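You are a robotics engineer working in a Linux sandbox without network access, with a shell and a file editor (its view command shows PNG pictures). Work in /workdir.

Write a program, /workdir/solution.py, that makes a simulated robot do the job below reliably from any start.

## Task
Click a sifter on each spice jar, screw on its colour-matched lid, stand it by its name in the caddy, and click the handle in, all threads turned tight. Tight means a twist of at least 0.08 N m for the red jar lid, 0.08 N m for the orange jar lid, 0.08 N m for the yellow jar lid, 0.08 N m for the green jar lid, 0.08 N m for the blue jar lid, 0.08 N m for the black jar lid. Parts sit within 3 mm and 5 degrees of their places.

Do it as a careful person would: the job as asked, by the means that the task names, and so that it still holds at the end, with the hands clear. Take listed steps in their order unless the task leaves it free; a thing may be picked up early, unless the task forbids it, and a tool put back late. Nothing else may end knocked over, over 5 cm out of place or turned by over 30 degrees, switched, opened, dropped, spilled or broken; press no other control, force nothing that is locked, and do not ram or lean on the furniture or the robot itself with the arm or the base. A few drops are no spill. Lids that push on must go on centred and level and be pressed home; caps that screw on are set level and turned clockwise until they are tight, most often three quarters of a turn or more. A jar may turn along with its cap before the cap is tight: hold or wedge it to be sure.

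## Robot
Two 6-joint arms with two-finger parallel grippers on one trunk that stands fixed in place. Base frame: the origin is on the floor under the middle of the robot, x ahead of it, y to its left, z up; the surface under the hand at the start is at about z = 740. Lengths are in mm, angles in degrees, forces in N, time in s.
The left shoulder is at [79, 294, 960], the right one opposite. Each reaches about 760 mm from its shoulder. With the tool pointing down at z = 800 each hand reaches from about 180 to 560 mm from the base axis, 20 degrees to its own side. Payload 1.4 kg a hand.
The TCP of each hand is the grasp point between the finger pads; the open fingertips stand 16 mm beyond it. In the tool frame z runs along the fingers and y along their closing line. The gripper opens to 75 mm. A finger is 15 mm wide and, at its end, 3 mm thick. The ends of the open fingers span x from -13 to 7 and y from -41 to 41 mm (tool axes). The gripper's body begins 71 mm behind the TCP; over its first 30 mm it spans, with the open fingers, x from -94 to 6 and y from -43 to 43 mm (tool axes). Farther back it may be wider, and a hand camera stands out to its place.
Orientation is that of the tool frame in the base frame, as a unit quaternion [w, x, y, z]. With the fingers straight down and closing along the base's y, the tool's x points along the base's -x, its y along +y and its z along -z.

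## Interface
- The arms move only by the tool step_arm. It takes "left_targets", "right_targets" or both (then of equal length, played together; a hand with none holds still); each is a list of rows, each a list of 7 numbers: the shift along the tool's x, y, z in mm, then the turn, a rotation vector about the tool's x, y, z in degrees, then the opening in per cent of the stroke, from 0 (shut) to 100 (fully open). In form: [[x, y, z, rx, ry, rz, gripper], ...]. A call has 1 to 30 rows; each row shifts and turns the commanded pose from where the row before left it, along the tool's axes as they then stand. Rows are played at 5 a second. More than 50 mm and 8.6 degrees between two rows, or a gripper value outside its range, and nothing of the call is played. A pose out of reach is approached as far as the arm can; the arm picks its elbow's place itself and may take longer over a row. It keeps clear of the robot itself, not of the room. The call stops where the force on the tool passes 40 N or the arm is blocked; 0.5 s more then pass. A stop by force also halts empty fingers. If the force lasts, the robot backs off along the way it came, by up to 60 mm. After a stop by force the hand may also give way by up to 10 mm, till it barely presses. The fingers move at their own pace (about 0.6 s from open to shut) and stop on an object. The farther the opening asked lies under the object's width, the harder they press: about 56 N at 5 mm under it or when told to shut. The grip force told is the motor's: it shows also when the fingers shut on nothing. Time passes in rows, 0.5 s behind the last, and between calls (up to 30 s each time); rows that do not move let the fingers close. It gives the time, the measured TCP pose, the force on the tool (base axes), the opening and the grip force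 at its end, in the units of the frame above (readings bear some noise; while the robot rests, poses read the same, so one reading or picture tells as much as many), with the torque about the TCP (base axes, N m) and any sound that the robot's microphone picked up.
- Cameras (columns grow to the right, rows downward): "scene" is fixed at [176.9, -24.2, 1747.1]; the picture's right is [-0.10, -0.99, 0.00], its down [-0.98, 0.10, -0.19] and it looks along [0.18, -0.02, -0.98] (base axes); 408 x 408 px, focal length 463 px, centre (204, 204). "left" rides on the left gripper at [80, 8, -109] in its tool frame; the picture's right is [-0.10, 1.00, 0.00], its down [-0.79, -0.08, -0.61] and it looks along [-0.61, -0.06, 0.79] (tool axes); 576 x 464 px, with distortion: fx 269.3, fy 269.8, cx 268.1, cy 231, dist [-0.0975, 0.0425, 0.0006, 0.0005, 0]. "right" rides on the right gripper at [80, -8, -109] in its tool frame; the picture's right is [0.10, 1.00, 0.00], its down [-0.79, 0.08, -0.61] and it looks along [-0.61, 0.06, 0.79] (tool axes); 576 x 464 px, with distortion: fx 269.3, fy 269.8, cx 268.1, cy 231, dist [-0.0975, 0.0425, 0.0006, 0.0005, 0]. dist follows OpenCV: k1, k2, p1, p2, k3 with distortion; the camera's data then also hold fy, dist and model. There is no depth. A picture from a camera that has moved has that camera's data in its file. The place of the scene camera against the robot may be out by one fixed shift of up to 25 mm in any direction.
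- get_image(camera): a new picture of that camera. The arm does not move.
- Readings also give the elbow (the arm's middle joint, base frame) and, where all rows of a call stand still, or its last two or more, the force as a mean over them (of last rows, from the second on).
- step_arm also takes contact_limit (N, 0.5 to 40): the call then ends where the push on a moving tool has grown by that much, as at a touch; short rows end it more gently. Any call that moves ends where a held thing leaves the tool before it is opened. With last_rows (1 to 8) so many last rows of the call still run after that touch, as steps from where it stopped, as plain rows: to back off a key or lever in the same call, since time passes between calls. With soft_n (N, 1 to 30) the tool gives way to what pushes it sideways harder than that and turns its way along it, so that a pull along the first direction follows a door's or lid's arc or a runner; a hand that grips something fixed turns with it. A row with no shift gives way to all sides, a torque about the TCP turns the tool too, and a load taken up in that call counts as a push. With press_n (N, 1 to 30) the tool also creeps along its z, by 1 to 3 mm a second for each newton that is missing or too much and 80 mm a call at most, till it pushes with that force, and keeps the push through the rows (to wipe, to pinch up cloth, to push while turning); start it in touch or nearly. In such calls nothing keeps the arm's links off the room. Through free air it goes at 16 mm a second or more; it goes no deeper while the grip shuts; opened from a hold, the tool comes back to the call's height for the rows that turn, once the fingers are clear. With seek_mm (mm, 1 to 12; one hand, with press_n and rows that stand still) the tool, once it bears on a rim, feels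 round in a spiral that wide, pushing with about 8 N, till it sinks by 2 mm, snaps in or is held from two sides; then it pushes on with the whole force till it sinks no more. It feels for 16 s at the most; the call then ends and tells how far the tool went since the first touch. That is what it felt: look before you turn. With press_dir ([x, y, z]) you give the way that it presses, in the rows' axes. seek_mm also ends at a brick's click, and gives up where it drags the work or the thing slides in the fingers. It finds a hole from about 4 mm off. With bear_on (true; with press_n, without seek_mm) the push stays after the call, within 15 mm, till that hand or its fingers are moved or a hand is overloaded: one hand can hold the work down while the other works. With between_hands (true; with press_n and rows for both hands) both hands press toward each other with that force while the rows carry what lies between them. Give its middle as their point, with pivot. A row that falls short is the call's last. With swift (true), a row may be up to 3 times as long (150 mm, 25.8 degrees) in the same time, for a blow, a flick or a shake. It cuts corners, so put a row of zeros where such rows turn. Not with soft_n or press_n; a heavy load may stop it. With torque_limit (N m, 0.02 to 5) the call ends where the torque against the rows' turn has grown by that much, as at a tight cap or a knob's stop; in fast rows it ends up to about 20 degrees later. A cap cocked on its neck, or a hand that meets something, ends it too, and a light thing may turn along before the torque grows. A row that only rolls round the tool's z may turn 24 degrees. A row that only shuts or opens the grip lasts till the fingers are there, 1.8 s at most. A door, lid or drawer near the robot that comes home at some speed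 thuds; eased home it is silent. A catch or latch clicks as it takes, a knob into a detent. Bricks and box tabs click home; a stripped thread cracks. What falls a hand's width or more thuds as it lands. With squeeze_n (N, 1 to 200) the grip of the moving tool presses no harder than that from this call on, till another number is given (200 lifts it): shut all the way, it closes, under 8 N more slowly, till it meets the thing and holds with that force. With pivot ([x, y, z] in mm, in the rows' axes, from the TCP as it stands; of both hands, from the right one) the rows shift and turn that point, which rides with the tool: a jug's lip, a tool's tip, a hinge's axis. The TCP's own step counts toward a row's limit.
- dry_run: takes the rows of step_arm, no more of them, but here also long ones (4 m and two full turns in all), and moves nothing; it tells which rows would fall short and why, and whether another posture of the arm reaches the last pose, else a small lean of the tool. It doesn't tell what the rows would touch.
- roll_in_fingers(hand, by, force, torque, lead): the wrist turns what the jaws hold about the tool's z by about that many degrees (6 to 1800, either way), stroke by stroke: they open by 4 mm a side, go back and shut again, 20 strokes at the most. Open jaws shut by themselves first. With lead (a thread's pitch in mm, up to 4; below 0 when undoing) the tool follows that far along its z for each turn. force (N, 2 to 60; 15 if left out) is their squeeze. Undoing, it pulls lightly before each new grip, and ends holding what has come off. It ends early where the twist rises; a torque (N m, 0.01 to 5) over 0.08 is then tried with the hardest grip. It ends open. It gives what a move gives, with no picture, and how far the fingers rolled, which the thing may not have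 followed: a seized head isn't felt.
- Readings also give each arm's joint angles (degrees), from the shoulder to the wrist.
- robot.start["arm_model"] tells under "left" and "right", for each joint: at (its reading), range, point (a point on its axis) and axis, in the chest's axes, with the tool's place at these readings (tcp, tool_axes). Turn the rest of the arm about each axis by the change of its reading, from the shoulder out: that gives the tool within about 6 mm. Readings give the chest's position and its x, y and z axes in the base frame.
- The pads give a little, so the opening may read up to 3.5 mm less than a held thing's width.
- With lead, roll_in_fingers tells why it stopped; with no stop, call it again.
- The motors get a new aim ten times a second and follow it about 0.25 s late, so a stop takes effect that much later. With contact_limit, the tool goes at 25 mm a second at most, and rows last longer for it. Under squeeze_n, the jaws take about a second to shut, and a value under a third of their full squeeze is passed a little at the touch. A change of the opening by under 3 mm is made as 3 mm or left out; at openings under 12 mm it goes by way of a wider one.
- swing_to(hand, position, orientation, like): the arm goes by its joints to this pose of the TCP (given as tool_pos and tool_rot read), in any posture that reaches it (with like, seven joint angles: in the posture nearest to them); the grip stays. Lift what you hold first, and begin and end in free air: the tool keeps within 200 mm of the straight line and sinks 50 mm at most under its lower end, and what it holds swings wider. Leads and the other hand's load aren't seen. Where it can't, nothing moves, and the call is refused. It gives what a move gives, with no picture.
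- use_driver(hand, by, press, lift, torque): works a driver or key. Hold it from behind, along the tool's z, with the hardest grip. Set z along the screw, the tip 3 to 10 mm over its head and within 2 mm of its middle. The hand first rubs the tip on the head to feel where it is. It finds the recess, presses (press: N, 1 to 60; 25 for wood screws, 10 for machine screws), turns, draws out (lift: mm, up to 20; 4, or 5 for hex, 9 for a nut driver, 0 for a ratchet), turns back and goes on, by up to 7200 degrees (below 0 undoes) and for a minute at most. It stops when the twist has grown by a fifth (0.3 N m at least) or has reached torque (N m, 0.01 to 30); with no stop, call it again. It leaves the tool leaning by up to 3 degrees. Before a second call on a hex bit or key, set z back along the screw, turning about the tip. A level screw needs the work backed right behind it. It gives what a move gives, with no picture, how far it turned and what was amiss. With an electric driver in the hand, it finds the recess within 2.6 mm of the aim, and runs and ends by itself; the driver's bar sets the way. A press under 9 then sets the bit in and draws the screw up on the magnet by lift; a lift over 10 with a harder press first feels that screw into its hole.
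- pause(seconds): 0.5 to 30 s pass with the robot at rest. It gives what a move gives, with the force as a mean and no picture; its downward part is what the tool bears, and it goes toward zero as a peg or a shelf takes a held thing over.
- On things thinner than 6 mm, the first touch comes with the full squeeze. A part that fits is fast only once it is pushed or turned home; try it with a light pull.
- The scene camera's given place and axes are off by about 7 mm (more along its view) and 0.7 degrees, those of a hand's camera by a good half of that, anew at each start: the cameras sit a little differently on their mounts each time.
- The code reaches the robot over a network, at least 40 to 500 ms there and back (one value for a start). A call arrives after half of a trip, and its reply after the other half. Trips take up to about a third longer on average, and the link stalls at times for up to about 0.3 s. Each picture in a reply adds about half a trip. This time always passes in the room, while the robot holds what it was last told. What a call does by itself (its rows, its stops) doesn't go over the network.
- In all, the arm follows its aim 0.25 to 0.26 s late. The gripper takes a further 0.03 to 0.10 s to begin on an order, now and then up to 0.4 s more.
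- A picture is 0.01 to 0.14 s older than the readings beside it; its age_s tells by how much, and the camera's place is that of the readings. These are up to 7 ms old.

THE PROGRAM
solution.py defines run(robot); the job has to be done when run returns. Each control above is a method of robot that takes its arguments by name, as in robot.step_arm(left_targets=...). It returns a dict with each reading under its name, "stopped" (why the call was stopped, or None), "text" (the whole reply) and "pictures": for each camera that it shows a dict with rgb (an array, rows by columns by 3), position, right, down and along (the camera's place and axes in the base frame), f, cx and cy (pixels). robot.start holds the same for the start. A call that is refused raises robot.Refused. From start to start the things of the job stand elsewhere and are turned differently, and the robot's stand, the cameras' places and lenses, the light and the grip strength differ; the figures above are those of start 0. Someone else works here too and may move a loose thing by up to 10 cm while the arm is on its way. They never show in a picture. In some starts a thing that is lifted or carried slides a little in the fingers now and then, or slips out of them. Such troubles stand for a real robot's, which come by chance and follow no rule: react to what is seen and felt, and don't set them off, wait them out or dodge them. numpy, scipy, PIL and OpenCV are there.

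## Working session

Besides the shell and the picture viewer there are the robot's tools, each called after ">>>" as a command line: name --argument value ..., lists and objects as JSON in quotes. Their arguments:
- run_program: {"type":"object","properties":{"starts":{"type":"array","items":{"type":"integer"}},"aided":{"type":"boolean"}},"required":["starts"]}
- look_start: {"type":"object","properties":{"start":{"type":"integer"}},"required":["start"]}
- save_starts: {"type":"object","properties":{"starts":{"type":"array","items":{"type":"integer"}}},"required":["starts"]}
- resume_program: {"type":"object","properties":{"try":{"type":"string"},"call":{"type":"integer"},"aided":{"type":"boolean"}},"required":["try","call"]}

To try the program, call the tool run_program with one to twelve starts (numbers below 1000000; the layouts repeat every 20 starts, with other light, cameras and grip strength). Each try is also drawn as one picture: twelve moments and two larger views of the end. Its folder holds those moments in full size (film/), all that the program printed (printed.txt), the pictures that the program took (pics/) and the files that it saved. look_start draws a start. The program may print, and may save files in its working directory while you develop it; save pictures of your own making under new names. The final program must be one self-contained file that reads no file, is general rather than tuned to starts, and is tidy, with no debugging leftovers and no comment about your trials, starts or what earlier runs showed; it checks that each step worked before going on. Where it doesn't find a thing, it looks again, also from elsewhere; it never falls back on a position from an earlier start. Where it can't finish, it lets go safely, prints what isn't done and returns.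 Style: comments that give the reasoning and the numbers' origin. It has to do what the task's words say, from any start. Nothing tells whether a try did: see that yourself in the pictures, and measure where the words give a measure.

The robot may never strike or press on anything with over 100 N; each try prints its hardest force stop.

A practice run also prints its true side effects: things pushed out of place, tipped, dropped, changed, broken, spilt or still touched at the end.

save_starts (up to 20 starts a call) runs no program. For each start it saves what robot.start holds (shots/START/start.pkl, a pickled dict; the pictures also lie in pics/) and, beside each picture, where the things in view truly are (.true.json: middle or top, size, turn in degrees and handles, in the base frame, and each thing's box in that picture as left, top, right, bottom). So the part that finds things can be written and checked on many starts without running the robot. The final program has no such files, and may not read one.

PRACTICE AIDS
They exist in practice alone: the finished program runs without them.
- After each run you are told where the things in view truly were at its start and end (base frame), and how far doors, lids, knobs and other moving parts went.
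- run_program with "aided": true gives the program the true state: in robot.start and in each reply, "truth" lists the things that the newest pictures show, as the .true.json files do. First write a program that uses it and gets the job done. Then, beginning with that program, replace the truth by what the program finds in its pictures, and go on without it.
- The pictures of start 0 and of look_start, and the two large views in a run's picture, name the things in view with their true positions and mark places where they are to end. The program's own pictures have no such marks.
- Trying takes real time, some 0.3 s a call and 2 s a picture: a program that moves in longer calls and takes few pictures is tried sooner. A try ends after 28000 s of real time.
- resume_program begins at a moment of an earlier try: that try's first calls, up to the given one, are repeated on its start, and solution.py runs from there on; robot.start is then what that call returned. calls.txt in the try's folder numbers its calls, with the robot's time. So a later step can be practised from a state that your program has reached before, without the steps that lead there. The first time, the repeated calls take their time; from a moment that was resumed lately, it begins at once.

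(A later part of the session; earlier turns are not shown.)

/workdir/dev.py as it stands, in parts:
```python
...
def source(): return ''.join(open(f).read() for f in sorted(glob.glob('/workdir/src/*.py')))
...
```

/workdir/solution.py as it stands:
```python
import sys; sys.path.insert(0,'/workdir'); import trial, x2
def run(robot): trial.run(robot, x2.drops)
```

```bash
cd /workdir && cat src/g_plan.py
```

```text
# --------------------------------------------------------------------------
# Planning: which arm holds a thing how, and by which way it goes
# --------------------------------------------------------------------------

PITCHES = (0, 10, 20, 28, 35, 40, 45, 50, -12)      # forward for reach, back to lift the camera over the plate
# For a fallen jar, pitches go by its axis. At these, the hand clears the table both when the jar lies
# and when it stands; at the others it can only be laid elsewhere.
RIGHTING = (50, 55, 60, -40, -45, -50)
LAYING = (*range(70, 141, 10), *range(-70, -131, -10))
LAYING_BITES = (45, 18, 66)             # by its middle, or by an end where the middle can't be got at
SLACK = 3.5                             # degrees kept from any joint's limit when planning
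SPARE = 15.0                            # the fingers open this much wider than what they take
TURN_OPENING = 62.0
CROSSING = TABLE + CAPPED_H + 25        # hand and load travel over the jars, in case one has been moved
HANDLE_SEATS = [frame(UP * HANDLE_FLOOR, [0, 0, turn]) for turn in (0, 180)]    # it fits either way round
NOWHERE = np.array([5000.0, 0.0, TABLE])

Attempt = collections.namedtuple("Attempt", "kind arm pose")


def width_of(thing):
    return 2 * {"sifter": SIFTER_R, "lid": LID_R, "jar": LID_R, "handle": GRIP_R}[thing.kind]


def bite_height(thing, pitch):
    if thing.kind == "sifter":
        # As deep as the fingertips' lower corner allows, with 1.4 mm left over the table.
        return 1.4 + 8.1 * np.cos(np.radians(pitch)) + 5.4 * abs(np.sin(np.radians(pitch)))
    if thing.kind == "lid":
        return 13.0 + max(pitch, 0) / 25
    if thing.fallen and pitch in LAYING:
        return thing.bite
    return CAPPED_H - 10 if thing.fast else 48.0       # an open jar by its body, above its weight


def headroom(thing, pitch=0):
    """How far the hand has to rise to be well clear of a thing that it has let go."""
    return 32 + (LID_R if thing.fallen else height_of(thing) - bite_height(thing, pitch))


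def grasp(thing, base, heading, pitch):
    """The tool's pose that holds a round thing whose underside is at base."""
    grip = pointing(UP * bite_height(thing, pitch), heading, pitch) @ frame(-BITE)
    return shifted(frame(turn=thing.pose()[:3, :3]) @ FALLEN @ grip if thing.fallen else grip, base)


def comfort(arm, pose, hull, obstacles, robot_parts=None):
    """How good a pose is to work in, with 35 mm of straight lift from it; None if it won't do.
    For a hard push, give the robot's parts: the controller keeps even the aim clear of them."""
    free = min(arm.slack_at(pose), arm.slack_at(raised(pose, 35)))
    clear = obstacles.clearance(pose, hull) if free >= SLACK else -1
    if clear < 0 or robot_parts and robot_parts.distances(carry(arm.pushing_aim(pose, 30), hull)).min() < 5:
        return None
    return min(free, 14) / 14 + min(clear, 10) / 6 - abs(arm.chain.polar(pose)[3]) / 250


def headings(arm, base):
    return bearing(base - arm.chain.foot) + np.arange(-110, 111, 10)


def headings_from_above(pitch):
    """Round a fallen jar's axis; more than 16 degrees off, the lower finger would meet the table."""
    return 180 * (pitch < 0) + np.arange(-16, 17, 8)


class Planner(Room):
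    def holds(self, thing, base, grips=None, onto=None):
        """For each grip (arm, pitch) that can hold the thing at base, or press it onto a jar there: its merit
        and best heading. A round thing may be taken at one heading and set down at another, but at one pitch."""
        obstacles, robot_parts = self.obstacles(thing, onto), onto and self.obstacles(*self.things)
        hull, found = hand_points(width_of(thing) + SPARE), {}
        pitches = RIGHTING + LAYING if thing.fallen else PITCHES
        for arm, pitch in itertools.product(self.arms, pitches) if grips is None else grips:
            if apart(base, arm.chain.foot) > 540 + 4 * abs(pitch):
                continue
            options = []
            for heading in headings_from_above(pitch) if thing.fallen else headings(arm, base):
                pose = grasp(thing, base, heading, pitch)
                merit = comfort(arm, pose, hull, obstacles, robot_parts)
                if merit is not None:
                    options.append((merit - abs(pitch) / 90 - self.mishaps(thing, arm, pose), heading))
            if options:
                found[arm, pitch] = max(options)
        return found

    def mishaps(self, thing, arm, pose):
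        """What has gone wrong in a pose speaks against it, and against those within 40 mm and degrees."""
        return sum(0.7 for failed in self.failed if (failed.kind, failed.arm) == (thing.kind, arm)
                   and np.linalg.norm(twist(failed.pose, pose)) < 40)

    def turning_range(self, arm, jar, base):
        """The widest run of headings through which the upright hand can turn a lid on this jar.
        Where this arm's work has failed three times, the jar had better go elsewhere."""
        if sum(failed.arm is arm and apart(failed.pose, base) < 30 for failed in self.failed) >= 3:
            return None
        lid, hull = self.lid_of(jar), hand_points(TURN_OPENING)
        obstacles, robot_parts = self.obstacles(jar), self.obstacles(*self.things)
        best, run = [], []
        for heading in headings(arm, base)[1:-1]:
            pose = grasp(lid, base + UP * (CAPPED_H - LID_H), heading, 0)
            run = run + [heading] if comfort(arm, pose, hull, obstacles, robot_parts) is not None else []
            best = max(best, run, key=len)
        return (best[0], best[-1]) if len(best) > 12 else None

    def spots(self, thing, gap):
        """Free places for a thing, every 12 mm, and how far each is from the nearest other thing."""
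        places = GRID[::4, ::4][self.bare[::4, ::4]]
        gaps = np.min([gap_to(t, places) for t in self.known if t is not thing and t.holder is None], 0)
        gaps -= width_of(thing) / 2
        return np.c_[places, np.full(len(places), TABLE)][gaps > gap], gaps[gaps > gap]

    @contextlib.contextmanager
    def supposing(self, thing, place, yaw=None):
        """Plan as if a thing stood at place, or, with a yaw, lay there."""
        before = thing.rough, thing.holder, thing.fallen
        thing.rough = nudged(frame(place, [0, 0, yaw or 0]), -self.belief.mean[thing.index])
        thing.holder, thing.fallen = None, yaw is not None
        yield
        thing.rough, thing.holder, thing.fallen = before

    def loose(self):
        return [t for t in self.known if t.holder is None and not t.fallen and t.kind in ("sifter", "lid", "jar")]

    def ease(self, thing, grips):
        """How well a thing can be taken where it stands; a jar's lid also needs room to be turned."""
        merit = max([-1.5] + [merit for merit, _ in self.holds(thing, thing.at, grips).values()])
        if thing.kind == "jar":
            return merit / 3 + 3 * (thing.fast or self.turnable(thing))
        return merit

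    def turnable(self, jar):
        return any(self.turning_range(arm, jar, jar.at) for arm in self.arms)

    def best_spot(self, thing, gap, liking, judge):
        """The free place that judge rates best and that least hinders the work on its neighbours,
        out of the likeliest hundred that lie apart."""
        unhindered = {}

        def hindrance(place):
            total = 0.0
            for other in self.loose():
                # The hand stands out 115 mm from what it holds.
                if other is not thing and apart(other.at, place) < 115 + 2 * LID_R:
                    if other not in unhindered:
                        with self.supposing(thing, NOWHERE):
                            grips = foremost(self.holds(other, other.at))
                            unhindered[other] = grips, self.ease(other, grips)
                    with self.supposing(thing, place):
                        total += unhindered[other][1] - self.ease(other, unhindered[other][0])
            return total

        places, gaps = self.spots(thing, gap)
        likings = np.minimum(gaps, 50) / 40 + liking(places)
        tried, found, harmless = [], [], 0
        for i in np.argsort(-likings):
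            if harmless == 5 or len(tried) == 100:
                break
            if all(apart(places[i], other) > 25 for other in tried):
                tried.append(places[i])
                merit = judge(places[i])
                if merit is not None:
                    harm = hindrance(places[i])
                    found.append((merit + likings[i] - 2 * harm, i))
                    harmless += harm < 0.7
        return places[max(found)[1]] if found else None

    def halfway(self, thing, here, there):
        """A place to which a thing can be taken with a grip of here, to go on with one of there."""
        def judge(place):
            middle = self.holds(thing, place, dict.fromkeys(foremost(here) + foremost(there)))
            legs = shared(here, middle), shared(middle, there)
            return None if None in legs else legs[0][0] + legs[1][0]

        def liking(places):
            beyond = [np.min([np.maximum(distances(places, arm.chain.foot) - 400 - 4 * pitch, 0)
                              for arm, pitch in foremost(grips)], 0) for grips in (here, there)]
            return -sum(beyond) / 60 - np.maximum(290 - places[:, 0], 0) / 60 - distances(places, thing.at) / 800

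        return self.best_spot(thing, 12, liking, judge) if here and there else None

    def bench(self, jar, here):
        """A place to which a jar can be taken and at which a lid can be turned on it, best by the
        arm that can also fetch that lid."""
        lid = self.lid_of(jar)
        fetchers = [arm for arm in self.arms if lid in self.known and self.holds(lid, lid.at, [(arm, 0)])]
        others = [other for other in self.jars if other is not jar and other in self.known]

        def judge(place):
            ranges = {arm: self.turning_range(arm, jar, place) for arm in self.arms}
            merits = [(span[1] - span[0]) / 100 + (arm in fetchers) for arm, span in ranges.items() if span]
            leg = merits and shared(here, self.holds(jar, place, list(here)))
            return leg[0] + max(merits) if leg else None

        def liking(places):
            beyond = {arm: np.maximum(distances(places, arm.chain.foot) - 410, 0) / 25 for arm in self.arms}
            crowding = sum(np.maximum(95 - distances(places, other.at), 0) for other in others) / 15
            return (np.max([(arm in fetchers) / 2 - beyond[arm] for arm in self.arms], 0) - crowding
                    - np.maximum(265 - places[:, 0], 0) / 25 - distances(places, jar.at) / 500)

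        return self.best_spot(jar, 22, liking, judge) if here else None

    def bed(self, jar, here):
        """How to lay a fallen jar so that it can be stood up: the grip, and the tool's pose at the new place."""
        def best_lie(place):
            options = []
            for yaw in range(0, 360, 30):
                with self.supposing(jar, place, yaw):
                    leg = shared(here, self.holds(jar, place, foremost(here)))
                    onward = leg and self.holds(jar, place, itertools.product(self.arms, RIGHTING))
                    if onward:
                        merit, arm, pitch, taking, laying = leg
                        options.append((merit + max(onward.values())[0] + len(onward) / 6,
                                        arm, pitch, taking, grasp(jar, place, laying, pitch)))
            return max(options, key=lambda option: option[0], default=[None])

        def liking(places):
            return -distances(places, jar.at) / 400 - np.abs(places[:, 0] - 380) / 150

        place = self.best_spot(jar, 40, liking, lambda place: best_lie(place)[0]) if here else None
        return None if place is None else best_lie(place)[1:]

    def handle_grasps(self, arm):
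        """Ways for this arm to take the handle where it is and hold it in the caddy, either way round:
        merit, the tool's pose in the handle's frame, and the handle's in the caddy's. The bar is round,
        so the fingers may come from any side as long as they close across it."""
        handle, found = self.handle, []
        hull, obstacles, source = hand_points(width_of(handle) + 2 * SPARE), self.obstacles(handle), handle.pose()
        seats = [handle.rough] if handle.holder is self.caddy else HANDLE_SEATS
        for azimuth, tilt, sign in itertools.product(range(0, 360, 8), range(0, 61, 6), (1, -1)):
            fingers = level(azimuth, np.sin(np.radians(tilt))) - UP * np.cos(np.radians(tilt))
            across = sign * np.cross([1, 0, 0], fingers) / np.hypot(*fingers[1:])
            grip = frame(UP * GRIP_Z, np.c_[np.cross(across, fingers), across, fingers]) @ frame(-BITE)
            taking = comfort(arm, source @ grip, hull, obstacles)
            for seat in seats if taking is not None else ():
                pose = self.caddy.pose() @ seat @ grip
                setting = comfort(arm, pose, hull, obstacles)
                if setting is None or handle.holder is self.stand and arm.slack_at(raised(pose, CAPPED_H + 15)) < SLACK:
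                    continue
                # The camera should have both legs' ends well in its picture, and the soft wrist
                # should bear little of the push (its lever in m).
                ends = carry(inverse(grip @ arm.camera_mount), [[-LEG_X, 0, 0], [LEG_X, 0, 0]])
                outside = np.maximum(np.abs(ends[:, :2] / ends[:, 2:]) - [0.8, 0.7], 0).max()
                lever = np.abs(arm.chain.torques(arm.chain.solve(pose), UP, self.caddy.at)[3:]).max()
                merit = (taking + setting - tilt / 100 - 4 * outside * (handle.holder is self.stand) - 20 * lever
                         - self.mishaps(handle, arm, source @ grip) - self.mishaps(handle, arm, pose))
                found.append((merit, grip, seat))
        return found

    def viewpoints(self, place):
        """Poses, from three sides, in which a hand's camera has a place in view ahead of the fingers."""
        obstacles = self.obstacles()
        arms = sorted(self.arms, key=lambda arm: apart(place, arm.chain.foot))
        for aside in (0, 60, -60):
            for arm, pitch in itertools.product(arms, (0, 15, 30, 45)):
                heading = bearing(place[:2] - arm.chain.foot[:2]) + aside
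                pose = self.lookout(arm, pointing([*place[:2], TABLE + 40], heading, pitch) @ frame(UP * -150))
                if arm.slack_at(pose) >= SLACK and obstacles.clearance(pose, hull_of(arm)) > 10:
                    yield arm, pose
                    break

    def lookout(self, arm, pose):
        """The pose drawn back along the fingers till all is over the jars' height, and moved out till the
        plate hides nothing below it; the pose itself if that takes under 20 mm or can't be done."""
        hull, obstacles = hull_of(arm), self.obstacles()
        back = max(CROSSING + 5 - carry(pose, hull)[:, 2].min(), 0) / -pose[2, 2]
        view, below = pose @ frame(UP * -back), np.array([pose[0, 3] - 20, pose[1, 3], TABLE])
        while behind_plate((view @ arm.camera_mount)[:3, 3], below) and view[0, 3] < 290:
            view = shifted(view, [10, 0, 0])
        for rise in range(0, 100, 20) if np.linalg.norm(twist(pose, view)) > 20 else ():
            higher = arm.reachable(raised(view, rise))
            if higher is not None and obstacles.clearance(higher, hull) > 7:
                return higher
        return pose

    def route(self, arm, goal):
        """Poses to goal: up, across and down; lower than CROSSING only where the arm can't go so high."""
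        start, hull, obstacles = arm.pose(), hull_of(arm), self.obstacles()
        ends = np.array([arm.chain.polar(start), arm.chain.polar(goal)])

        def leg(first, last):
            way = twist(arm.chain.unpolar(first), arm.chain.unpolar(last))
            rows = max(np.linalg.norm(way[:3]) / (28 if arm.held else 36),
                       np.abs(last - first + [0, 0, 0, last[1] - first[1], 0, 0])[[1, 3, 4, 5]].max() / 6.5)
            return [arm.reachable(arm.chain.unpolar(first + (last - first) * share))
                    for share in eased(rows)] if rows > 0.05 else []

        lowest = CROSSING - min((hull @ pose[2, :3]).min() for pose in (start, goal))
        for height in [*np.arange(lowest, 1070, 20), *np.arange(lowest - 20, TABLE, -20)]:
            tops = ends.copy()
            tops[:, 2] = np.maximum(tops[:, 2], height)
            across = leg(*tops)
            if all(pose is not None and obstacles.clearance(pose, hull) > 7 for pose in across):
                poses = leg(ends[0], tops[0]) + across + leg(tops[1], ends[1])
                if all(pose is not None for pose in poses):
                    return poses
        raise Setback(f"no clear way for the {arm.hand} arm")


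def foremost(grips):
    """The two best grips of each arm."""
    ranked = sorted(grips, key=lambda grip: -grips[grip][0])
    return [grip for hand in SIDE for grip in [g for g in ranked if g[0].hand == hand][:2]]


def shared(here, there):
    """The best grip that serves at both places: merit, arm, pitch and the two headings."""
    options = [(here[grip][0] + there[grip][0], *grip, here[grip][1], there[grip][1])
               for grip in here if grip in there]
    return max(options, key=lambda option: option[0], default=None)
```

```bash
cd /workdir && sed -n 1,310p src/h_job.py
```

```text
# --------------------------------------------------------------------------
# Skills
# --------------------------------------------------------------------------

SQUEEZE = {"sifter": 45, "lid": 56, "jar": 56, "handle": 56}        # N; the pads pass on 0.8 of it as a push
WEIGHT = {"sifter": 0.0, "lid": 0.1, "jar": 1.2, "handle": 0.6}     # N, by how far each pulls the hand down
PULSE = np.array([0.3, 0.55, 0.8, 1, 1, 1, 0.7, 0.4, 0.15, 0])      # a push, row by row
TIGHT = 0.09        # N m over the free running twist; 0.08 are asked for


class Hands(Planner):
    def park(self, arm):
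        """Out to the side, where it is clear of the other arm and of the scene camera's view."""
        if not arm.parked:
            side = SIDE[arm.hand]
            arm.glide(self.route(arm, pointing([200, 480 * side, 1000], 50 * side)))
            arm.parked = True

    def travel(self, arm, goal):
        self.park(arm.other)
        arm.parked = False
        arm.glide(self.route(arm, goal))

    def overview(self, earlier=None):
        for arm in self.arms:
            self.park(arm)
        view = self.view_from_above()
        if earlier:
            view.patch(earlier)
        return self.look_from_above(view)

    def expect(self, arm, thing, may_be_hidden=False):
        """Look, and make sure that this thing, and what the hand holds, are where they should be."""
        if arm.held and not arm.still_holds():
            raise Setback(f"the {arm.held} slipped out")
        before = thing.at
        survey = self.look(arm)
        if arm.held and not survey.sees(arm.held):
            raise Setback(f"the {arm.held} doesn't lie in the fingers as it should")
        if thing in self.missed or not (may_be_hidden or survey.sees(thing)):
            self.missed.add(thing)
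            raise Setback(f"the {thing} isn't to be seen in its place")
        if apart(thing.at, before) > 12:
            raise Setback(f"the {thing} has been moved")

    def approach(self, arm, thing, goal, offset):
        """Stop at offset from the pose that goal gives, with a look before the way down: the thing
        that the hand is going to, or one near it, may have been moved in the meantime."""
        self.attempt = Attempt((arm.held or thing).kind, arm, goal())
        hover = shifted(goal(), offset)
        lookout = self.lookout(arm, hover)
        self.travel(arm, lookout)
        self.expect(arm, thing)
        self.check_room(arm, thing, goal())
        if lookout is not hover:
            self.travel(arm, shifted(goal(), offset))
            self.expect(arm, thing, may_be_hidden=True)
            self.check_room(arm, thing, goal())

    def check_room(self, arm, thing, pose):
        for other in self.missed:
            if apart(other.at, pose) < 200:
                raise Setback(f"the {other} is gone from its place, and may be in the way")
        if self.obstacles(thing).clearance(pose, hand_points(max(arm.width, arm.opening * STROKE / 100))) < -4:
            raise Setback(f"something is in the way of the {arm.hand} hand")

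    def aimed(self, arm, base, heading):
        """The tool's pose, at this heading, that has the held thing upright with its underside at base."""
        local = arm.held.local()
        axis = local[:3, 2]
        pose = pointing([0, 0, 0], heading, np.degrees(np.arctan2(-axis[0], -axis[2])))
        pose = frame(turn=np.degrees(np.cross(pose[:3, :3] @ axis, UP))) @ pose
        return shifted(pose, base - (pose @ local)[:3, 3])

    def clasp(self, arm, thing):
        """Shut the fingers on a thing and note how it lies between them."""
        arm.grip(0, squeeze_n=SQUEEZE[thing.kind])
        arm.send([], rest=2)
        if abs(arm.width - (width_of(thing) - 1.5)) > 3:      # the pads give by 1.5 mm
            raise Setback(f"the fingers shut to {arm.width:.0f} mm on the {thing}")
        local = inverse(arm.pose()) @ thing.pose() @ (FALLEN if thing.fallen else np.eye(4))
        # The pads centre it and square it up.
        if thing is self.handle:
            axis, bite = local[:3, 0], UP * GRIP_Z
        else:
            axis, bite = local[:3, 2], UP * bite_height(thing, 0)
        centred = carry(local, bite) * [1, 0, 1]
        local = frame(turn=rot(np.degrees(np.cross(axis, axis * [1, 0, 1]))) @ local[:3, :3])
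        thing.put(shifted(local, centred - carry(local, bite)), [0.6, 0.3, 0.6, 0.1, 0.1, 0.1], arm)
        thing.may_turn([0, 1, 0], BITE, 0.4)
        thing.may_turn(local[:3, 0], BITE, 1.3 if thing is self.handle else 0.3)
        arm.take(thing, WEIGHT[thing.kind])
        arm.fumbles = 0

    def close_in(self, arm, thing, goal, offset, opening):
        """Put the open fingers round a thing, in the pose that goal gives."""
        arm.open_to(opening)
        self.approach(arm, thing, goal, offset)
        arm.slide(goal(), mm=9)
        arm.settle(goal(), BITE, 1.0, tries=2)

    def pick(self, arm, thing, pitch, heading):
        self.close_in(arm, thing, lambda: grasp(thing, thing.at, heading, pitch),
                      UP * headroom(thing, pitch), width_of(thing) + SPARE)
        self.clasp(arm, thing)

    def let_go(self, arm, rise=42.0, spare=SPARE):
        """Open and leave: straight up, or back along the fingers from the handle's bar."""
        way, spare = (-arm.pose()[:3, 2], 2 * SPARE) if arm.held is self.handle else (UP, spare)
        with contextlib.suppress(Setback):
            arm.ease_off(arm.pose())
        arm.take(None, 0.0)
        arm.grip(arm.width + spare)
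        away = arm.reachable(shifted(arm.pose(), way * rise))
        if away is not None:
            arm.slide(away, mm=12)

    def set_down(self, arm, place, heading):
        thing = arm.held
        self.approach(arm, thing, lambda: self.aimed(arm, place, heading), UP * 18)
        if any(gap_to(t, place) < width_of(thing) / 2 + 4 for t in self.known if t.holder is None):
            raise Setback(f"the place for setting the {thing} down is taken")
        arm.slide(self.aimed(arm, place - UP * 2, heading), mm=3)
        thing.stand(*thing.at[:2])
        self.let_go(arm, headroom(thing))
        self.expect(arm, thing, may_be_hidden=True)

    def shift(self, thing, place, here):
        with self.supposing(thing, place):
            _, arm, pitch, taking, setting = shared(here, self.holds(thing, place, list(here)))
        self.pick(arm, thing, pitch, taking)
        self.set_down(arm, place, setting)

    def lay_down(self, arm, pose):
        """Let go in a pose that has the load on the table, from where it may roll or topple."""
        self.travel(arm, raised(pose, 18))
        arm.slide(raised(pose, -1), mm=3)
        self.note_fall(arm.held)
        self.let_go(arm, 55)

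    def lay_anew(self, jar, arm, pitch, taking, pose):
        self.pick(arm, jar, pitch, taking)
        self.lay_down(arm, pose)

    def insert(self, arm, goal, seat, mouth, depth):
        """Lower the held thing into or over something. goal gives the tool's pose for a height of
        its underside; it has gone in once it sinks from mouth to depth under a light push."""
        push, within = (4.0, 2.0) if seat.kind == "jar" else (8.0, 3.0)     # N and mm; the rim is 7 mm up or more
        arm.heard = ""
        for attempt in range(12):
            if attempt % 4 == 0:
                self.approach(arm, seat, lambda: goal(depth), UP * (mouth + 20 - depth))
            point = arm.held.local()[:3, 3]
            arm.slide(goal(mouth + 4), mm=5)
            self.expect(arm, seat, may_be_hidden=True)
            # If it keeps landing on the rim, the picture misleads: feel round it in a widening spiral.
            aside = level(137.5 * attempt, (1.2 if arm.held is self.handle else 0.8) * np.sqrt(max(attempt - 1, 0)))
            if arm.settle(shifted(goal(mouth + 3), aside), point, 0.6, tries=4) > 2.5:
                continue
            if arm.held is self.handle:     # only a tap at first: a hard landing would roll it between the pads
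                arm.steer(shifted(goal(mouth - 9), aside), point, mm=1.5, rest=2)
                if arm.miss(goal(mouth - 9), point)[2] > 5.5:
                    continue
            arm.steer(shifted(goal(depth), aside), point, mm=1.5)
            if arm.miss(goal(depth), point)[2] < max(mouth - depth - 7, 7):
                arm.bear([goal(depth)] * 2, [push / 2, push], point, rest=1)
                if arm.miss(goal(depth), point)[2] < within + attempt / 6:
                    return
                arm.take(arm.held, WEIGHT[arm.held.kind])
            self.belief.loosen(seat.index, Thing.ON_TABLE * 0.7)        # the touch may have shifted it
        raise Setback(f"the {arm.held} keeps landing on the rim of the {seat}")

    def press_home(self, arm, pose, forces):
        """Push harder and harder until something clicks. Each push rises and falls within one call,
        since the controller takes a hand that stays far short of its aim for blocked."""
        for force in forces:
            if not arm.has_clicked():
                with contextlib.suppress(Setback):
                    arm.bear([pose] * len(PULSE), force * PULSE, arm.held.local()[:3, 3])
        return arm.has_clicked()

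    def click_sifter(self, sifter, jar, arm, pitch, taking, setting):
        def goal(height):
            return self.aimed(arm, jar.at + UP * height, setting)

        self.pick(arm, sifter, pitch, taking)
        self.insert(arm, goal, jar, JAR_H, SIFTER_RESTS)
        if not self.press_home(arm, goal(SIFTED_H - SIFTER_H), (22, 27, 32)):      # it takes about 18 N
            raise Setback(f"the sifter didn't click on the {jar}")
        self.sifters.remove(sifter)
        jar.top = "sifter"
        self.belief.loosen(jar.index, Thing.ON_TABLE)
        self.let_go(arm, 35)
        self.expect(arm, jar)

    def put_lid_on(self, jar, arm, taking, span):
        def goal(height):
            return self.aimed(arm, jar.at + UP * height, span[1])

        self.pick(arm, self.lid_of(jar), 0, taking)
        self.insert(arm, goal, jar, SIFTED_H, LID_RESTS)
        self.lids.remove(arm.held)
        jar.top = "lid"
        self.turn_lid(arm, jar, span)

    def lid_grasp(self, jar, heading):
        return grasp(self.lid_of(jar), jar.at + UP * lid_height(jar.turned), heading, 0)

    def clasp_lid(self, arm, jar):
        self.lid_of(jar).put(frame(jar.at + UP * lid_height(jar.turned)), np.zeros(6))
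        self.clasp(arm, self.lid_of(jar))

    def tighten(self, jar, arm, span):
        """Go on with a lid whose turning was broken off."""
        self.close_in(arm, jar, lambda: self.lid_grasp(jar, span[1]), UP * 42, TURN_OPENING)
        self.clasp_lid(arm, jar)
        self.turn_lid(arm, jar, span)

    def turn_lid(self, arm, jar, span):
        """Turn clockwise, in strokes, until the lid is on its seat and the twist has twice in a row been TIGHT
        over what it is while the lid runs free. The hand bears down on the lid, which holds the jar by its friction
        on the table, with 4 to 7 mN m a newton: at 26 N, the jar turns along only once the lid is tight, and
        before its thread can strip."""
        lid, heading, free, twists = arm.held, span[1], [], []
        self.belief.loosen(jar.index, Thing.ON_TABLE)
        # The controller takes a hand that stays 115 mm short of its aim for blocked.
        hardest = 95 * 30 / np.linalg.norm(twist(arm.pose(), arm.pushing_aim(arm.pose(), 30))[:3])
        while not jar.fast:
            if heading < span[0] + 12:
                arm.ease_off(self.aimed(arm, lid.at, heading))
                self.wind_back(arm, jar, span)
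                heading = span[1]
            running = jar.turned < 385      # the twist rises over the last 40 degrees before the seat
            step = min(67 if running else 20, heading - span[0])
            force = 10 if running else min(26 if jar.turned < 560 else 31, hardest)
            shares = np.linspace(0, 1, int(step / 7) + 3)[1:]
            poses = [self.aimed(arm, jar.at + UP * lid_height(jar.turned + turn), heading - turn)
                     for turn in step * shares]
            arm.bear(poses, np.interp(shares, [0, 0.6], [-arm.lift, force]), lid.local()[:3, 3], rest=2)
            if not arm.still_holds():
                raise Setback(f"the fingers slipped off the {lid}")
            heading, jar.turned = heading - step, jar.turned + step
            (free if running else twists).append(arm.twist)
            if running and apart(lid.at, jar.at) > 7:
                raise Setback(f"the {jar} leans under the hand")
            if not running and apart(lid.at, jar.at) > 4:       # a jar that turns along also wanders
                jar.stand(*lid.at[:2])
            jar.fast = jar.turned > 450 and len(twists) > 1 and min(twists[-2:]) - np.median(free or [0.03]) > TIGHT
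            if jar.turned > 900 and not jar.fast:       # twice the thread's length: turning on gains nothing
                self.doubts.append(f"the {lid} may not be tight, as its twist read only {max(twists):.2f} N m")
                jar.fast = True
        arm.ease_off(self.aimed(arm, lid.at, heading))
        jar.stand(*lid.at[:2])
        self.let_go(arm)
        self.expect(arm, jar)

    def wind_back(self, arm, jar, span):
        arm.take(None, 0.0)
        arm.grip(TURN_OPENING)
        start = attitude(arm.pose())[0]
        sweep = (span[1] - start) % 360
        arm.glide([self.lid_grasp(jar, start + sweep * share) for share in eased(sweep / 7)])
        arm.settle(self.lid_grasp(jar, span[1]), BITE, 1.0, tries=2)
        self.clasp_lid(arm, jar)

    def stand_in_well(self, jar, arm, pitch, taking, setting):
        def goal(height):
            return self.aimed(arm, self.well(jar, height), setting)

        self.pick(arm, jar, pitch, taking)
        self.insert(arm, goal, self.caddy, CADDY_SIZE[2], WELL_FLOOR)
        jar.put(frame([*WELLS[jar.colour], WELL_FLOOR]), [0.5, 0.5, 0.5, 1, 1, 0.01], self.caddy)
        self.belief.loosen(self.caddy.index, Thing.ON_TABLE * 0.5)
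        self.let_go(arm, spare=11)      # the next jar's lid is 20 mm away
        self.expect(arm, jar)

    def handle_pose(self, holder, seat, height):
        """The tool's pose that has the handle over this seat of its holder, its legs' ends at height."""
        return holder.pose() @ frame(UP * height, seat[:3, :3]) @ inverse(self.handle.local())

    def fit_handle(self, arm, grip, seat):
        handle, in_stand = self.handle, self.handle.holder is self.stand
        self.close_in(arm, handle, lambda: handle.pose() @ grip, -45 * (handle.pose() @ grip)[:3, 2],
                      width_of(handle) + 2 * SPARE)
        self.clasp(arm, handle)
        arm.heard = ""
        if in_stand:
            arm.slide(raised(arm.pose(), STAND_SIZE[2] + 12), mm=5)
            self.insert_handle(arm, seat)
        self.click_handle(arm, seat)

    def insert_handle(self, arm, seat):
        self.insert(arm, lambda z: self.handle_pose(self.caddy, seat, z), self.caddy, CADDY_SIZE[2], HANDLE_RESTS)

    def click_handle(self, arm, seat):
        handle, home = self.handle, self.handle_pose(self.caddy, seat, HANDLE_FLOOR)
        handle.fast = self.press_home(arm, home, (20, 26, 32))      # it takes about 15 N
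        handle.put(seat, [0.3, 0.3, 3, 0.5, 0.3, 0.3], self.caddy)
        self.let_go(arm)
        self.expect(arm, handle)
        if not handle.fast:
            raise Setback("the handle didn't click in")

    def unload(self, arm):
        """Free a hand after a setback: its load goes onto a free place nearby."""
        thing = arm.held
        arm.fumbles += 1
        if arm.fumbles > 4:
```

```bash
cd /workdir && sed -n 311,620p src/h_job.py
```

```text
            self.lay_aside(arm)
        elif thing is self.handle:
            self.unload_handle(arm)
        else:
            pitch = attitude(self.aimed(arm, thing.at, 0))[1]
            here = {(arm, pitch): (0, 0)}
            place = self.halfway(thing, here, here)
            if place is None:
                raise Setback(f"there is no room to set the {thing} down")
            self.set_down(arm, place, self.holds(thing, place, here)[arm, pitch][1])

    def unload_handle(self, arm):
        """The stand's holes are no easier to hit than the caddy's, so the caddy gets two more tries."""
        hull, obstacles = hand_points(width_of(self.handle) + 2 * SPARE), self.obstacles()
        for seat in HANDLE_SEATS if arm.fumbles <= 2 and self.caddy_is_filled() else ():
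            if comfort(arm, self.handle_pose(self.caddy, seat, HANDLE_FLOOR), hull, obstacles) is not None:
                self.insert_handle(arm, seat)
                self.click_handle(arm, seat)
                return
        seat = max(HANDLE_SEATS, key=lambda seat: arm.slack_at(self.handle_pose(self.stand, seat, STAND_FLOOR)))
        self.insert(arm, lambda z: self.handle_pose(self.stand, seat, z), self.stand, STAND_SIZE[2], STAND_FLOOR)
        self.handle.put(frame(UP * STAND_FLOOR, seat[:3, :3]), LOOSE_IN_STAND, self.stand)
        self.let_go(arm)

    def lay_aside(self, arm):
        """The last resort: lower the load, as it hangs, onto the nearest free place."""
        thing, hull, obstacles = arm.held, hull_of(arm), self.obstacles()
        lowered = raised(arm.pose(), TABLE - carry(arm.pose(), hull)[:, 2].min())
        places, gaps = self.spots(thing, 15)
        for place in places[np.argsort(distances(places, thing.at) - 10 * np.minimum(gaps, 60))]:
            turned = frame(turn=[0, 0, bearing(place - arm.chain.foot) - bearing(thing.at - arm.chain.foot)])
            pose = frame(place) @ turned @ shifted(lowered, [*-thing.at[:2], -TABLE])
            if comfort(arm, raised(pose, 10), hull, obstacles) is not None:
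                self.lay_down(arm, pose)
                return
        raise Setback(f"there is no room to lay the {thing} down")

    def carries(self, arm):
        return arm.held in self.things and arm.held.holder is arm

    def note_fall(self, thing):
        """Look for a fallen thing below the hand; the handle may have dropped back into its holes."""
        if thing is self.handle:
            holder = min(self.stand, self.caddy, key=lambda holder: apart(holder.at, thing.at))
            thing.put(frame(UP * (STAND_FLOOR if holder is self.stand else HANDLE_RESTS)), LOOSE_IN_STAND, holder)
        else:
            thing.stand(*thing.at[:2])
        self.missed.add(thing)

    def unclasp(self):
        """Open the hands that have lost their load, or that hold something fixed."""
        for arm in self.arms:
            if self.carries(arm):
                if arm.still_holds():
                    arm.take(arm.held, WEIGHT[arm.held.kind])
                    continue
                self.note_fall(arm.held)
            if arm.held or arm.opening == 0:
                self.let_go(arm)


# --------------------------------------------------------------------------
# The job
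# --------------------------------------------------------------------------

# Places (for the left arm; mirrored for the right), heading, pitch and lean from which a hand's camera
# looks the table over. They differ in every joint, which tells the joints' errors apart.
LOOKOUTS = (((310, 100, 955), -5, 5, 0), ((420, 110, 955), 5, 22, -10), ((330, 280, 940), 15, 10, 10),
            ((320, 30, 935), -70, 10, -12), ((340, 60, 935), 35, 15, 0))
# Places whose surroundings together cover what the hands can reach.
DISTRICTS = np.array([(280, 0), (300, -250), (330, -480), (560, -400), (600, -130), (600, 200), (300, 280)], float)
MOST_STEPS, MOST_SETBACKS = 120, 30     # the job takes some 30 steps


class Job(Hands):
    def __init__(self, robot):
        super().__init__(robot)
        self.searches = 0

    def get_bearings(self):
        # Where the scene camera stands low at the side, a parked arm hides what shows before it moves.
        survey = self.overview(self.view_from_above())
        for arm in self.arms:
            side = SIDE[arm.hand]
            for (x, y, z), heading, pitch, lean in LOOKOUTS:
                self.travel(arm, pointing([x, y * side, z], heading * side, pitch, lean * side))
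                self.look(arm)
        if not self.known:
            raise Setback("nothing of the job is to be seen")
        survey.view.pose = self.scene_camera(self.belief.mean)
        self.map_table(survey.view)

    def comb_table(self):
        """Look everywhere for what hasn't been found, each time from another side."""
        self.searches += 1
        self.overview()
        for place in DISTRICTS:
            views = list(self.viewpoints(place))
            if views and len(self.known) < len(self.things):
                arm, pose = views[self.searches % len(views)]
                self.travel(arm, pose)
                self.look(arm)

    def find_missed(self):
        """Look for what isn't in its place: from above, then from close by and from several sides."""
        if self.missed:
            self.overview()
        for thing in [t for t in self.things if t in self.missed]:
            for arm, pose in self.viewpoints(thing.at) if thing in self.missed else ():
                if thing in self.missed:
                    self.travel(arm, pose)
                    self.look(arm)
            if thing in self.missed:
                print(f"The {thing} can't be found.")
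                self.missed.discard(thing)
                # The handle is tall: keep clear of where it may still be.
                thing.put(thing.pose() if thing is self.handle else None, np.zeros(6))

    def keen(self, arm):
        """Changing arms takes time."""
        return 0.0 if arm.parked else 0.6

    def nearest_foot(self, point):
        return min(apart(point, arm.chain.foot) for arm in self.arms)

    def jars_at_hand(self):
        return [thing for thing in self.loose() if thing.kind == "jar"]

    def relays(self, thing, here, there):
        """No one grip serves at both ends: set the thing down in between."""
        place = self.halfway(thing, here, there)
        if place is not None:
            yield lambda: self.shift(thing, place, here)

    def righting_steps(self):
        """A fallen jar is taken with the hand slanted toward its foot, so that a quarter turn stands it up.
        If it lies the wrong way round for that, it is first laid anew."""
        fallen = [jar for jar in self.jars if jar.fallen]
        for jar in fallen:
            righting = self.holds(jar, jar.at, itertools.product(self.arms, RIGHTING))
            with self.supposing(jar, jar.at):
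                place = self.halfway(jar, righting, righting)
            if place is not None:
                yield lambda: self.shift(jar, place, righting)
            for bite in LAYING_BITES:
                jar.bite = bite
                way = self.bed(jar, self.holds(jar, jar.at))
                if way:
                    yield lambda: self.lay_anew(jar, *way)
        yield from self.clearing_steps([(jar, jar.at) for jar in fallen])

    def bench_steps(self):
        """Lids are turned with the hand upright, which only reaches 46 cm: bring the jars within that."""
        for jar in sorted(self.jars_at_hand(), key=lambda jar: self.nearest_foot(jar.at)):
            if not jar.fast and not self.turnable(jar):
                here = self.holds(jar, jar.at)
                place = self.bench(jar, here)
                if place is not None:
                    yield lambda: self.shift(jar, place, here)

    def sifter_steps(self):
        sifters = [thing for thing in self.loose() if thing.kind == "sifter"]
        jars = [jar for jar in self.jars_at_hand() if not jar.top]
        if not (sifters and jars):
            return
        heres = {sifter: self.holds(sifter, sifter.at) for sifter in sifters}
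        theres = {jar: self.holds(sifters[0], jar.at + UP * SIFTER_RESTS, onto=jar) for jar in jars}
        ways = {sifter: [(shared(heres[sifter], theres[jar]), jar) for jar in jars
                         if shared(heres[sifter], theres[jar])] for sifter in sifters}
        # The sifter with the fewest jars open to it chooses first.
        for sifter in sorted(sifters, key=lambda s: (not ways[s], len(ways[s]), self.nearest_foot(s.at))):
            if ways[sifter]:
                way, jar = max(ways[sifter], key=lambda option: option[0][0] + self.keen(option[0][1]))
                yield lambda: self.click_sifter(sifter, jar, *way[1:])
            else:
                yield from self.relays(sifter, heres[sifter], max(theres.values(), key=len))

    def lid_steps(self):
        options = []
        for jar in [jar for jar in self.jars_at_hand() if jar.top and not jar.fast]:
            lid, spans = self.lid_of(jar), {arm: self.turning_range(arm, jar, jar.at) for arm in self.arms}
            there = {(arm, 0): ((span[1] - span[0]) / 100, span) for arm, span in spans.items() if span}
            if jar.top == "lid" and there:
                arm = max(there, key=lambda grip: there[grip][0])[0]
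                yield lambda: self.tighten(jar, arm, spans[arm])
            elif lid in self.loose():
                here = self.holds(lid, lid.at)
                way = shared(here, there)
                rank = way[0] / 10 + self.keen(way[1]) if way else max([self.keen(a) for a, _ in here] + [0])
                options.append((rank, lid, jar, way, here, there))
        for _, lid, jar, way, here, there in sorted(options, key=lambda option: -option[0]):
            if way:
                yield lambda: self.put_lid_on(jar, way[1], *way[3:])
            else:
                yield from self.relays(lid, here, there)

    def well_steps(self, jars):
        """Far wells first: reaching for them, the hand's camera passes low over the near ones."""
        for jar in sorted(jars, key=lambda jar: -self.nearest_foot(self.well(jar)) - self.well(jar)[0] / 2):
            here, there = self.holds(jar, jar.at), self.holds(jar, self.well(jar))
            way = shared(here, there)
            if way:
                yield lambda: self.stand_in_well(jar, *way[1:])
            else:
                yield from self.relays(jar, here, there)

    def handle_steps(self):
        handle = self.handle
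        if handle in self.known and handle.holder and not handle.fast and self.caddy_is_filled():
            options = [(merit, arm, grip, seat) for arm in self.arms for merit, grip, seat in self.handle_grasps(arm)]
            if options:
                yield lambda: self.fit_handle(*max(options, key=lambda option: option[0])[1:])

    def clearing_steps(self, needs):
        """Where the hand can't get to one of these things at its place, move away what is in its way."""
        for thing, base in needs:
            for other in [] if self.holds(thing, base) else self.loose():
                if other is thing or apart(other.at, base) > 200:
                    continue
                with self.supposing(other, NOWHERE):
                    grips = foremost(self.holds(thing, base))
                here = self.holds(other, other.at)

                def judge(place):
                    leg = shared(here, self.holds(other, place, foremost(here)))
                    with self.supposing(other, place):
                        if leg and self.holds(thing, base, grips):
                            return leg[0] + 3 * (other.kind == "jar" and self.turnable(other))

                if grips and here:
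                    place = self.best_spot(other, 15, lambda places: -distances(places, other.at) / 300, judge)
                    if place is not None:
                        yield lambda: self.shift(other, place, here)

    def steps(self):
        """All that can be done next, in the task's order. Only what can't be done at all is passed over."""
        def where(things):
            return [(thing, thing.at) for thing in things if thing in self.loose()]

        if not self.bare.any():
            yield self.get_bearings
        if len(self.known) < len(self.things) and self.searches < 3:
            yield self.comb_table
        yield from self.righting_steps()
        yield from self.bench_steps()
        yield from self.sifter_steps()
        yield from self.clearing_steps(where(self.sifters))
        yield from self.lid_steps()
        yield from self.clearing_steps(where(self.lids + [jar for jar in self.jars if not jar.fast]))
        if self.caddy in self.known:
            capped = [jar for jar in self.jars_at_hand() if jar.fast]
            yield from self.well_steps(capped)
            yield from self.clearing_steps(where(capped) + [(jar, self.well(jar)) for jar in capped])
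            yield from self.handle_steps()
        if not all(arm.parked for arm in self.arms):
            yield self.overview     # the hands end clear of the work, and all is checked once more

    def next_step(self):
        self.sort_colours()
        return next(self.steps(), None)

    def work(self):
        setbacks = 0
        for count in itertools.count():
            try:
                self.attempt = None
                self.unclasp()
                self.find_missed()
                for arm in self.arms:
                    if arm.held:
                        self.unload(arm)
                if count >= MOST_STEPS or setbacks >= MOST_SETBACKS:
                    for arm in self.arms:
                        self.park(arm)
                    break
                step = self.next_step()
                if step is None:
                    break
                step()
            except (Setback, self.robot.Refused) as setback:
                print(f"Setback: {setback}.")
                setbacks += 1
                self.failed += [self.attempt] if self.attempt else []
                if setbacks > MOST_SETBACKS + 8:
                    break
        self.report()

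    def report(self):
        undone = []
        for jar in self.jars:
            lacks = [words for words, done in (("sifter", jar.top), ("tight lid", jar.fast),
                                               ("place in the caddy", jar.holder is self.caddy)) if not done]
            undone += [f"the {jar} lacks its {', '.join(lacks)}"] if lacks else []
        undone += [] if self.handle.fast else ["the handle isn't clicked in"]
        undone += [f"the {arm.hand} hand still holds the {arm.held}" for arm in self.arms if arm.held]
        undone += self.doubts
        print("Not done: " + "; ".join(undone) + "." if undone else "The job is done.")


def run(robot):
    Job(robot).work()
```

```bash
cd /workdir && cp -r src src_bak_1710 && python -c "import dev; open('solution.py','w').write(dev.source())" && python -m py_compile solution.py && awk 'length>120' solution.py | wc -l && grep -nE "open\(|import |pickle|truth|start [0-9]|trial" solution.py; wc -l solution.py; python -m pyflakes solution.py 2>&1 | head; cp solution.py solution_041.py
```

```text
0
13:import collections
14:import contextlib
15:import itertools
17:import cv2
18:import numpy as np
19:from scipy import ndimage
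2498 solution.py
python3.13: No module named pyflakes
```

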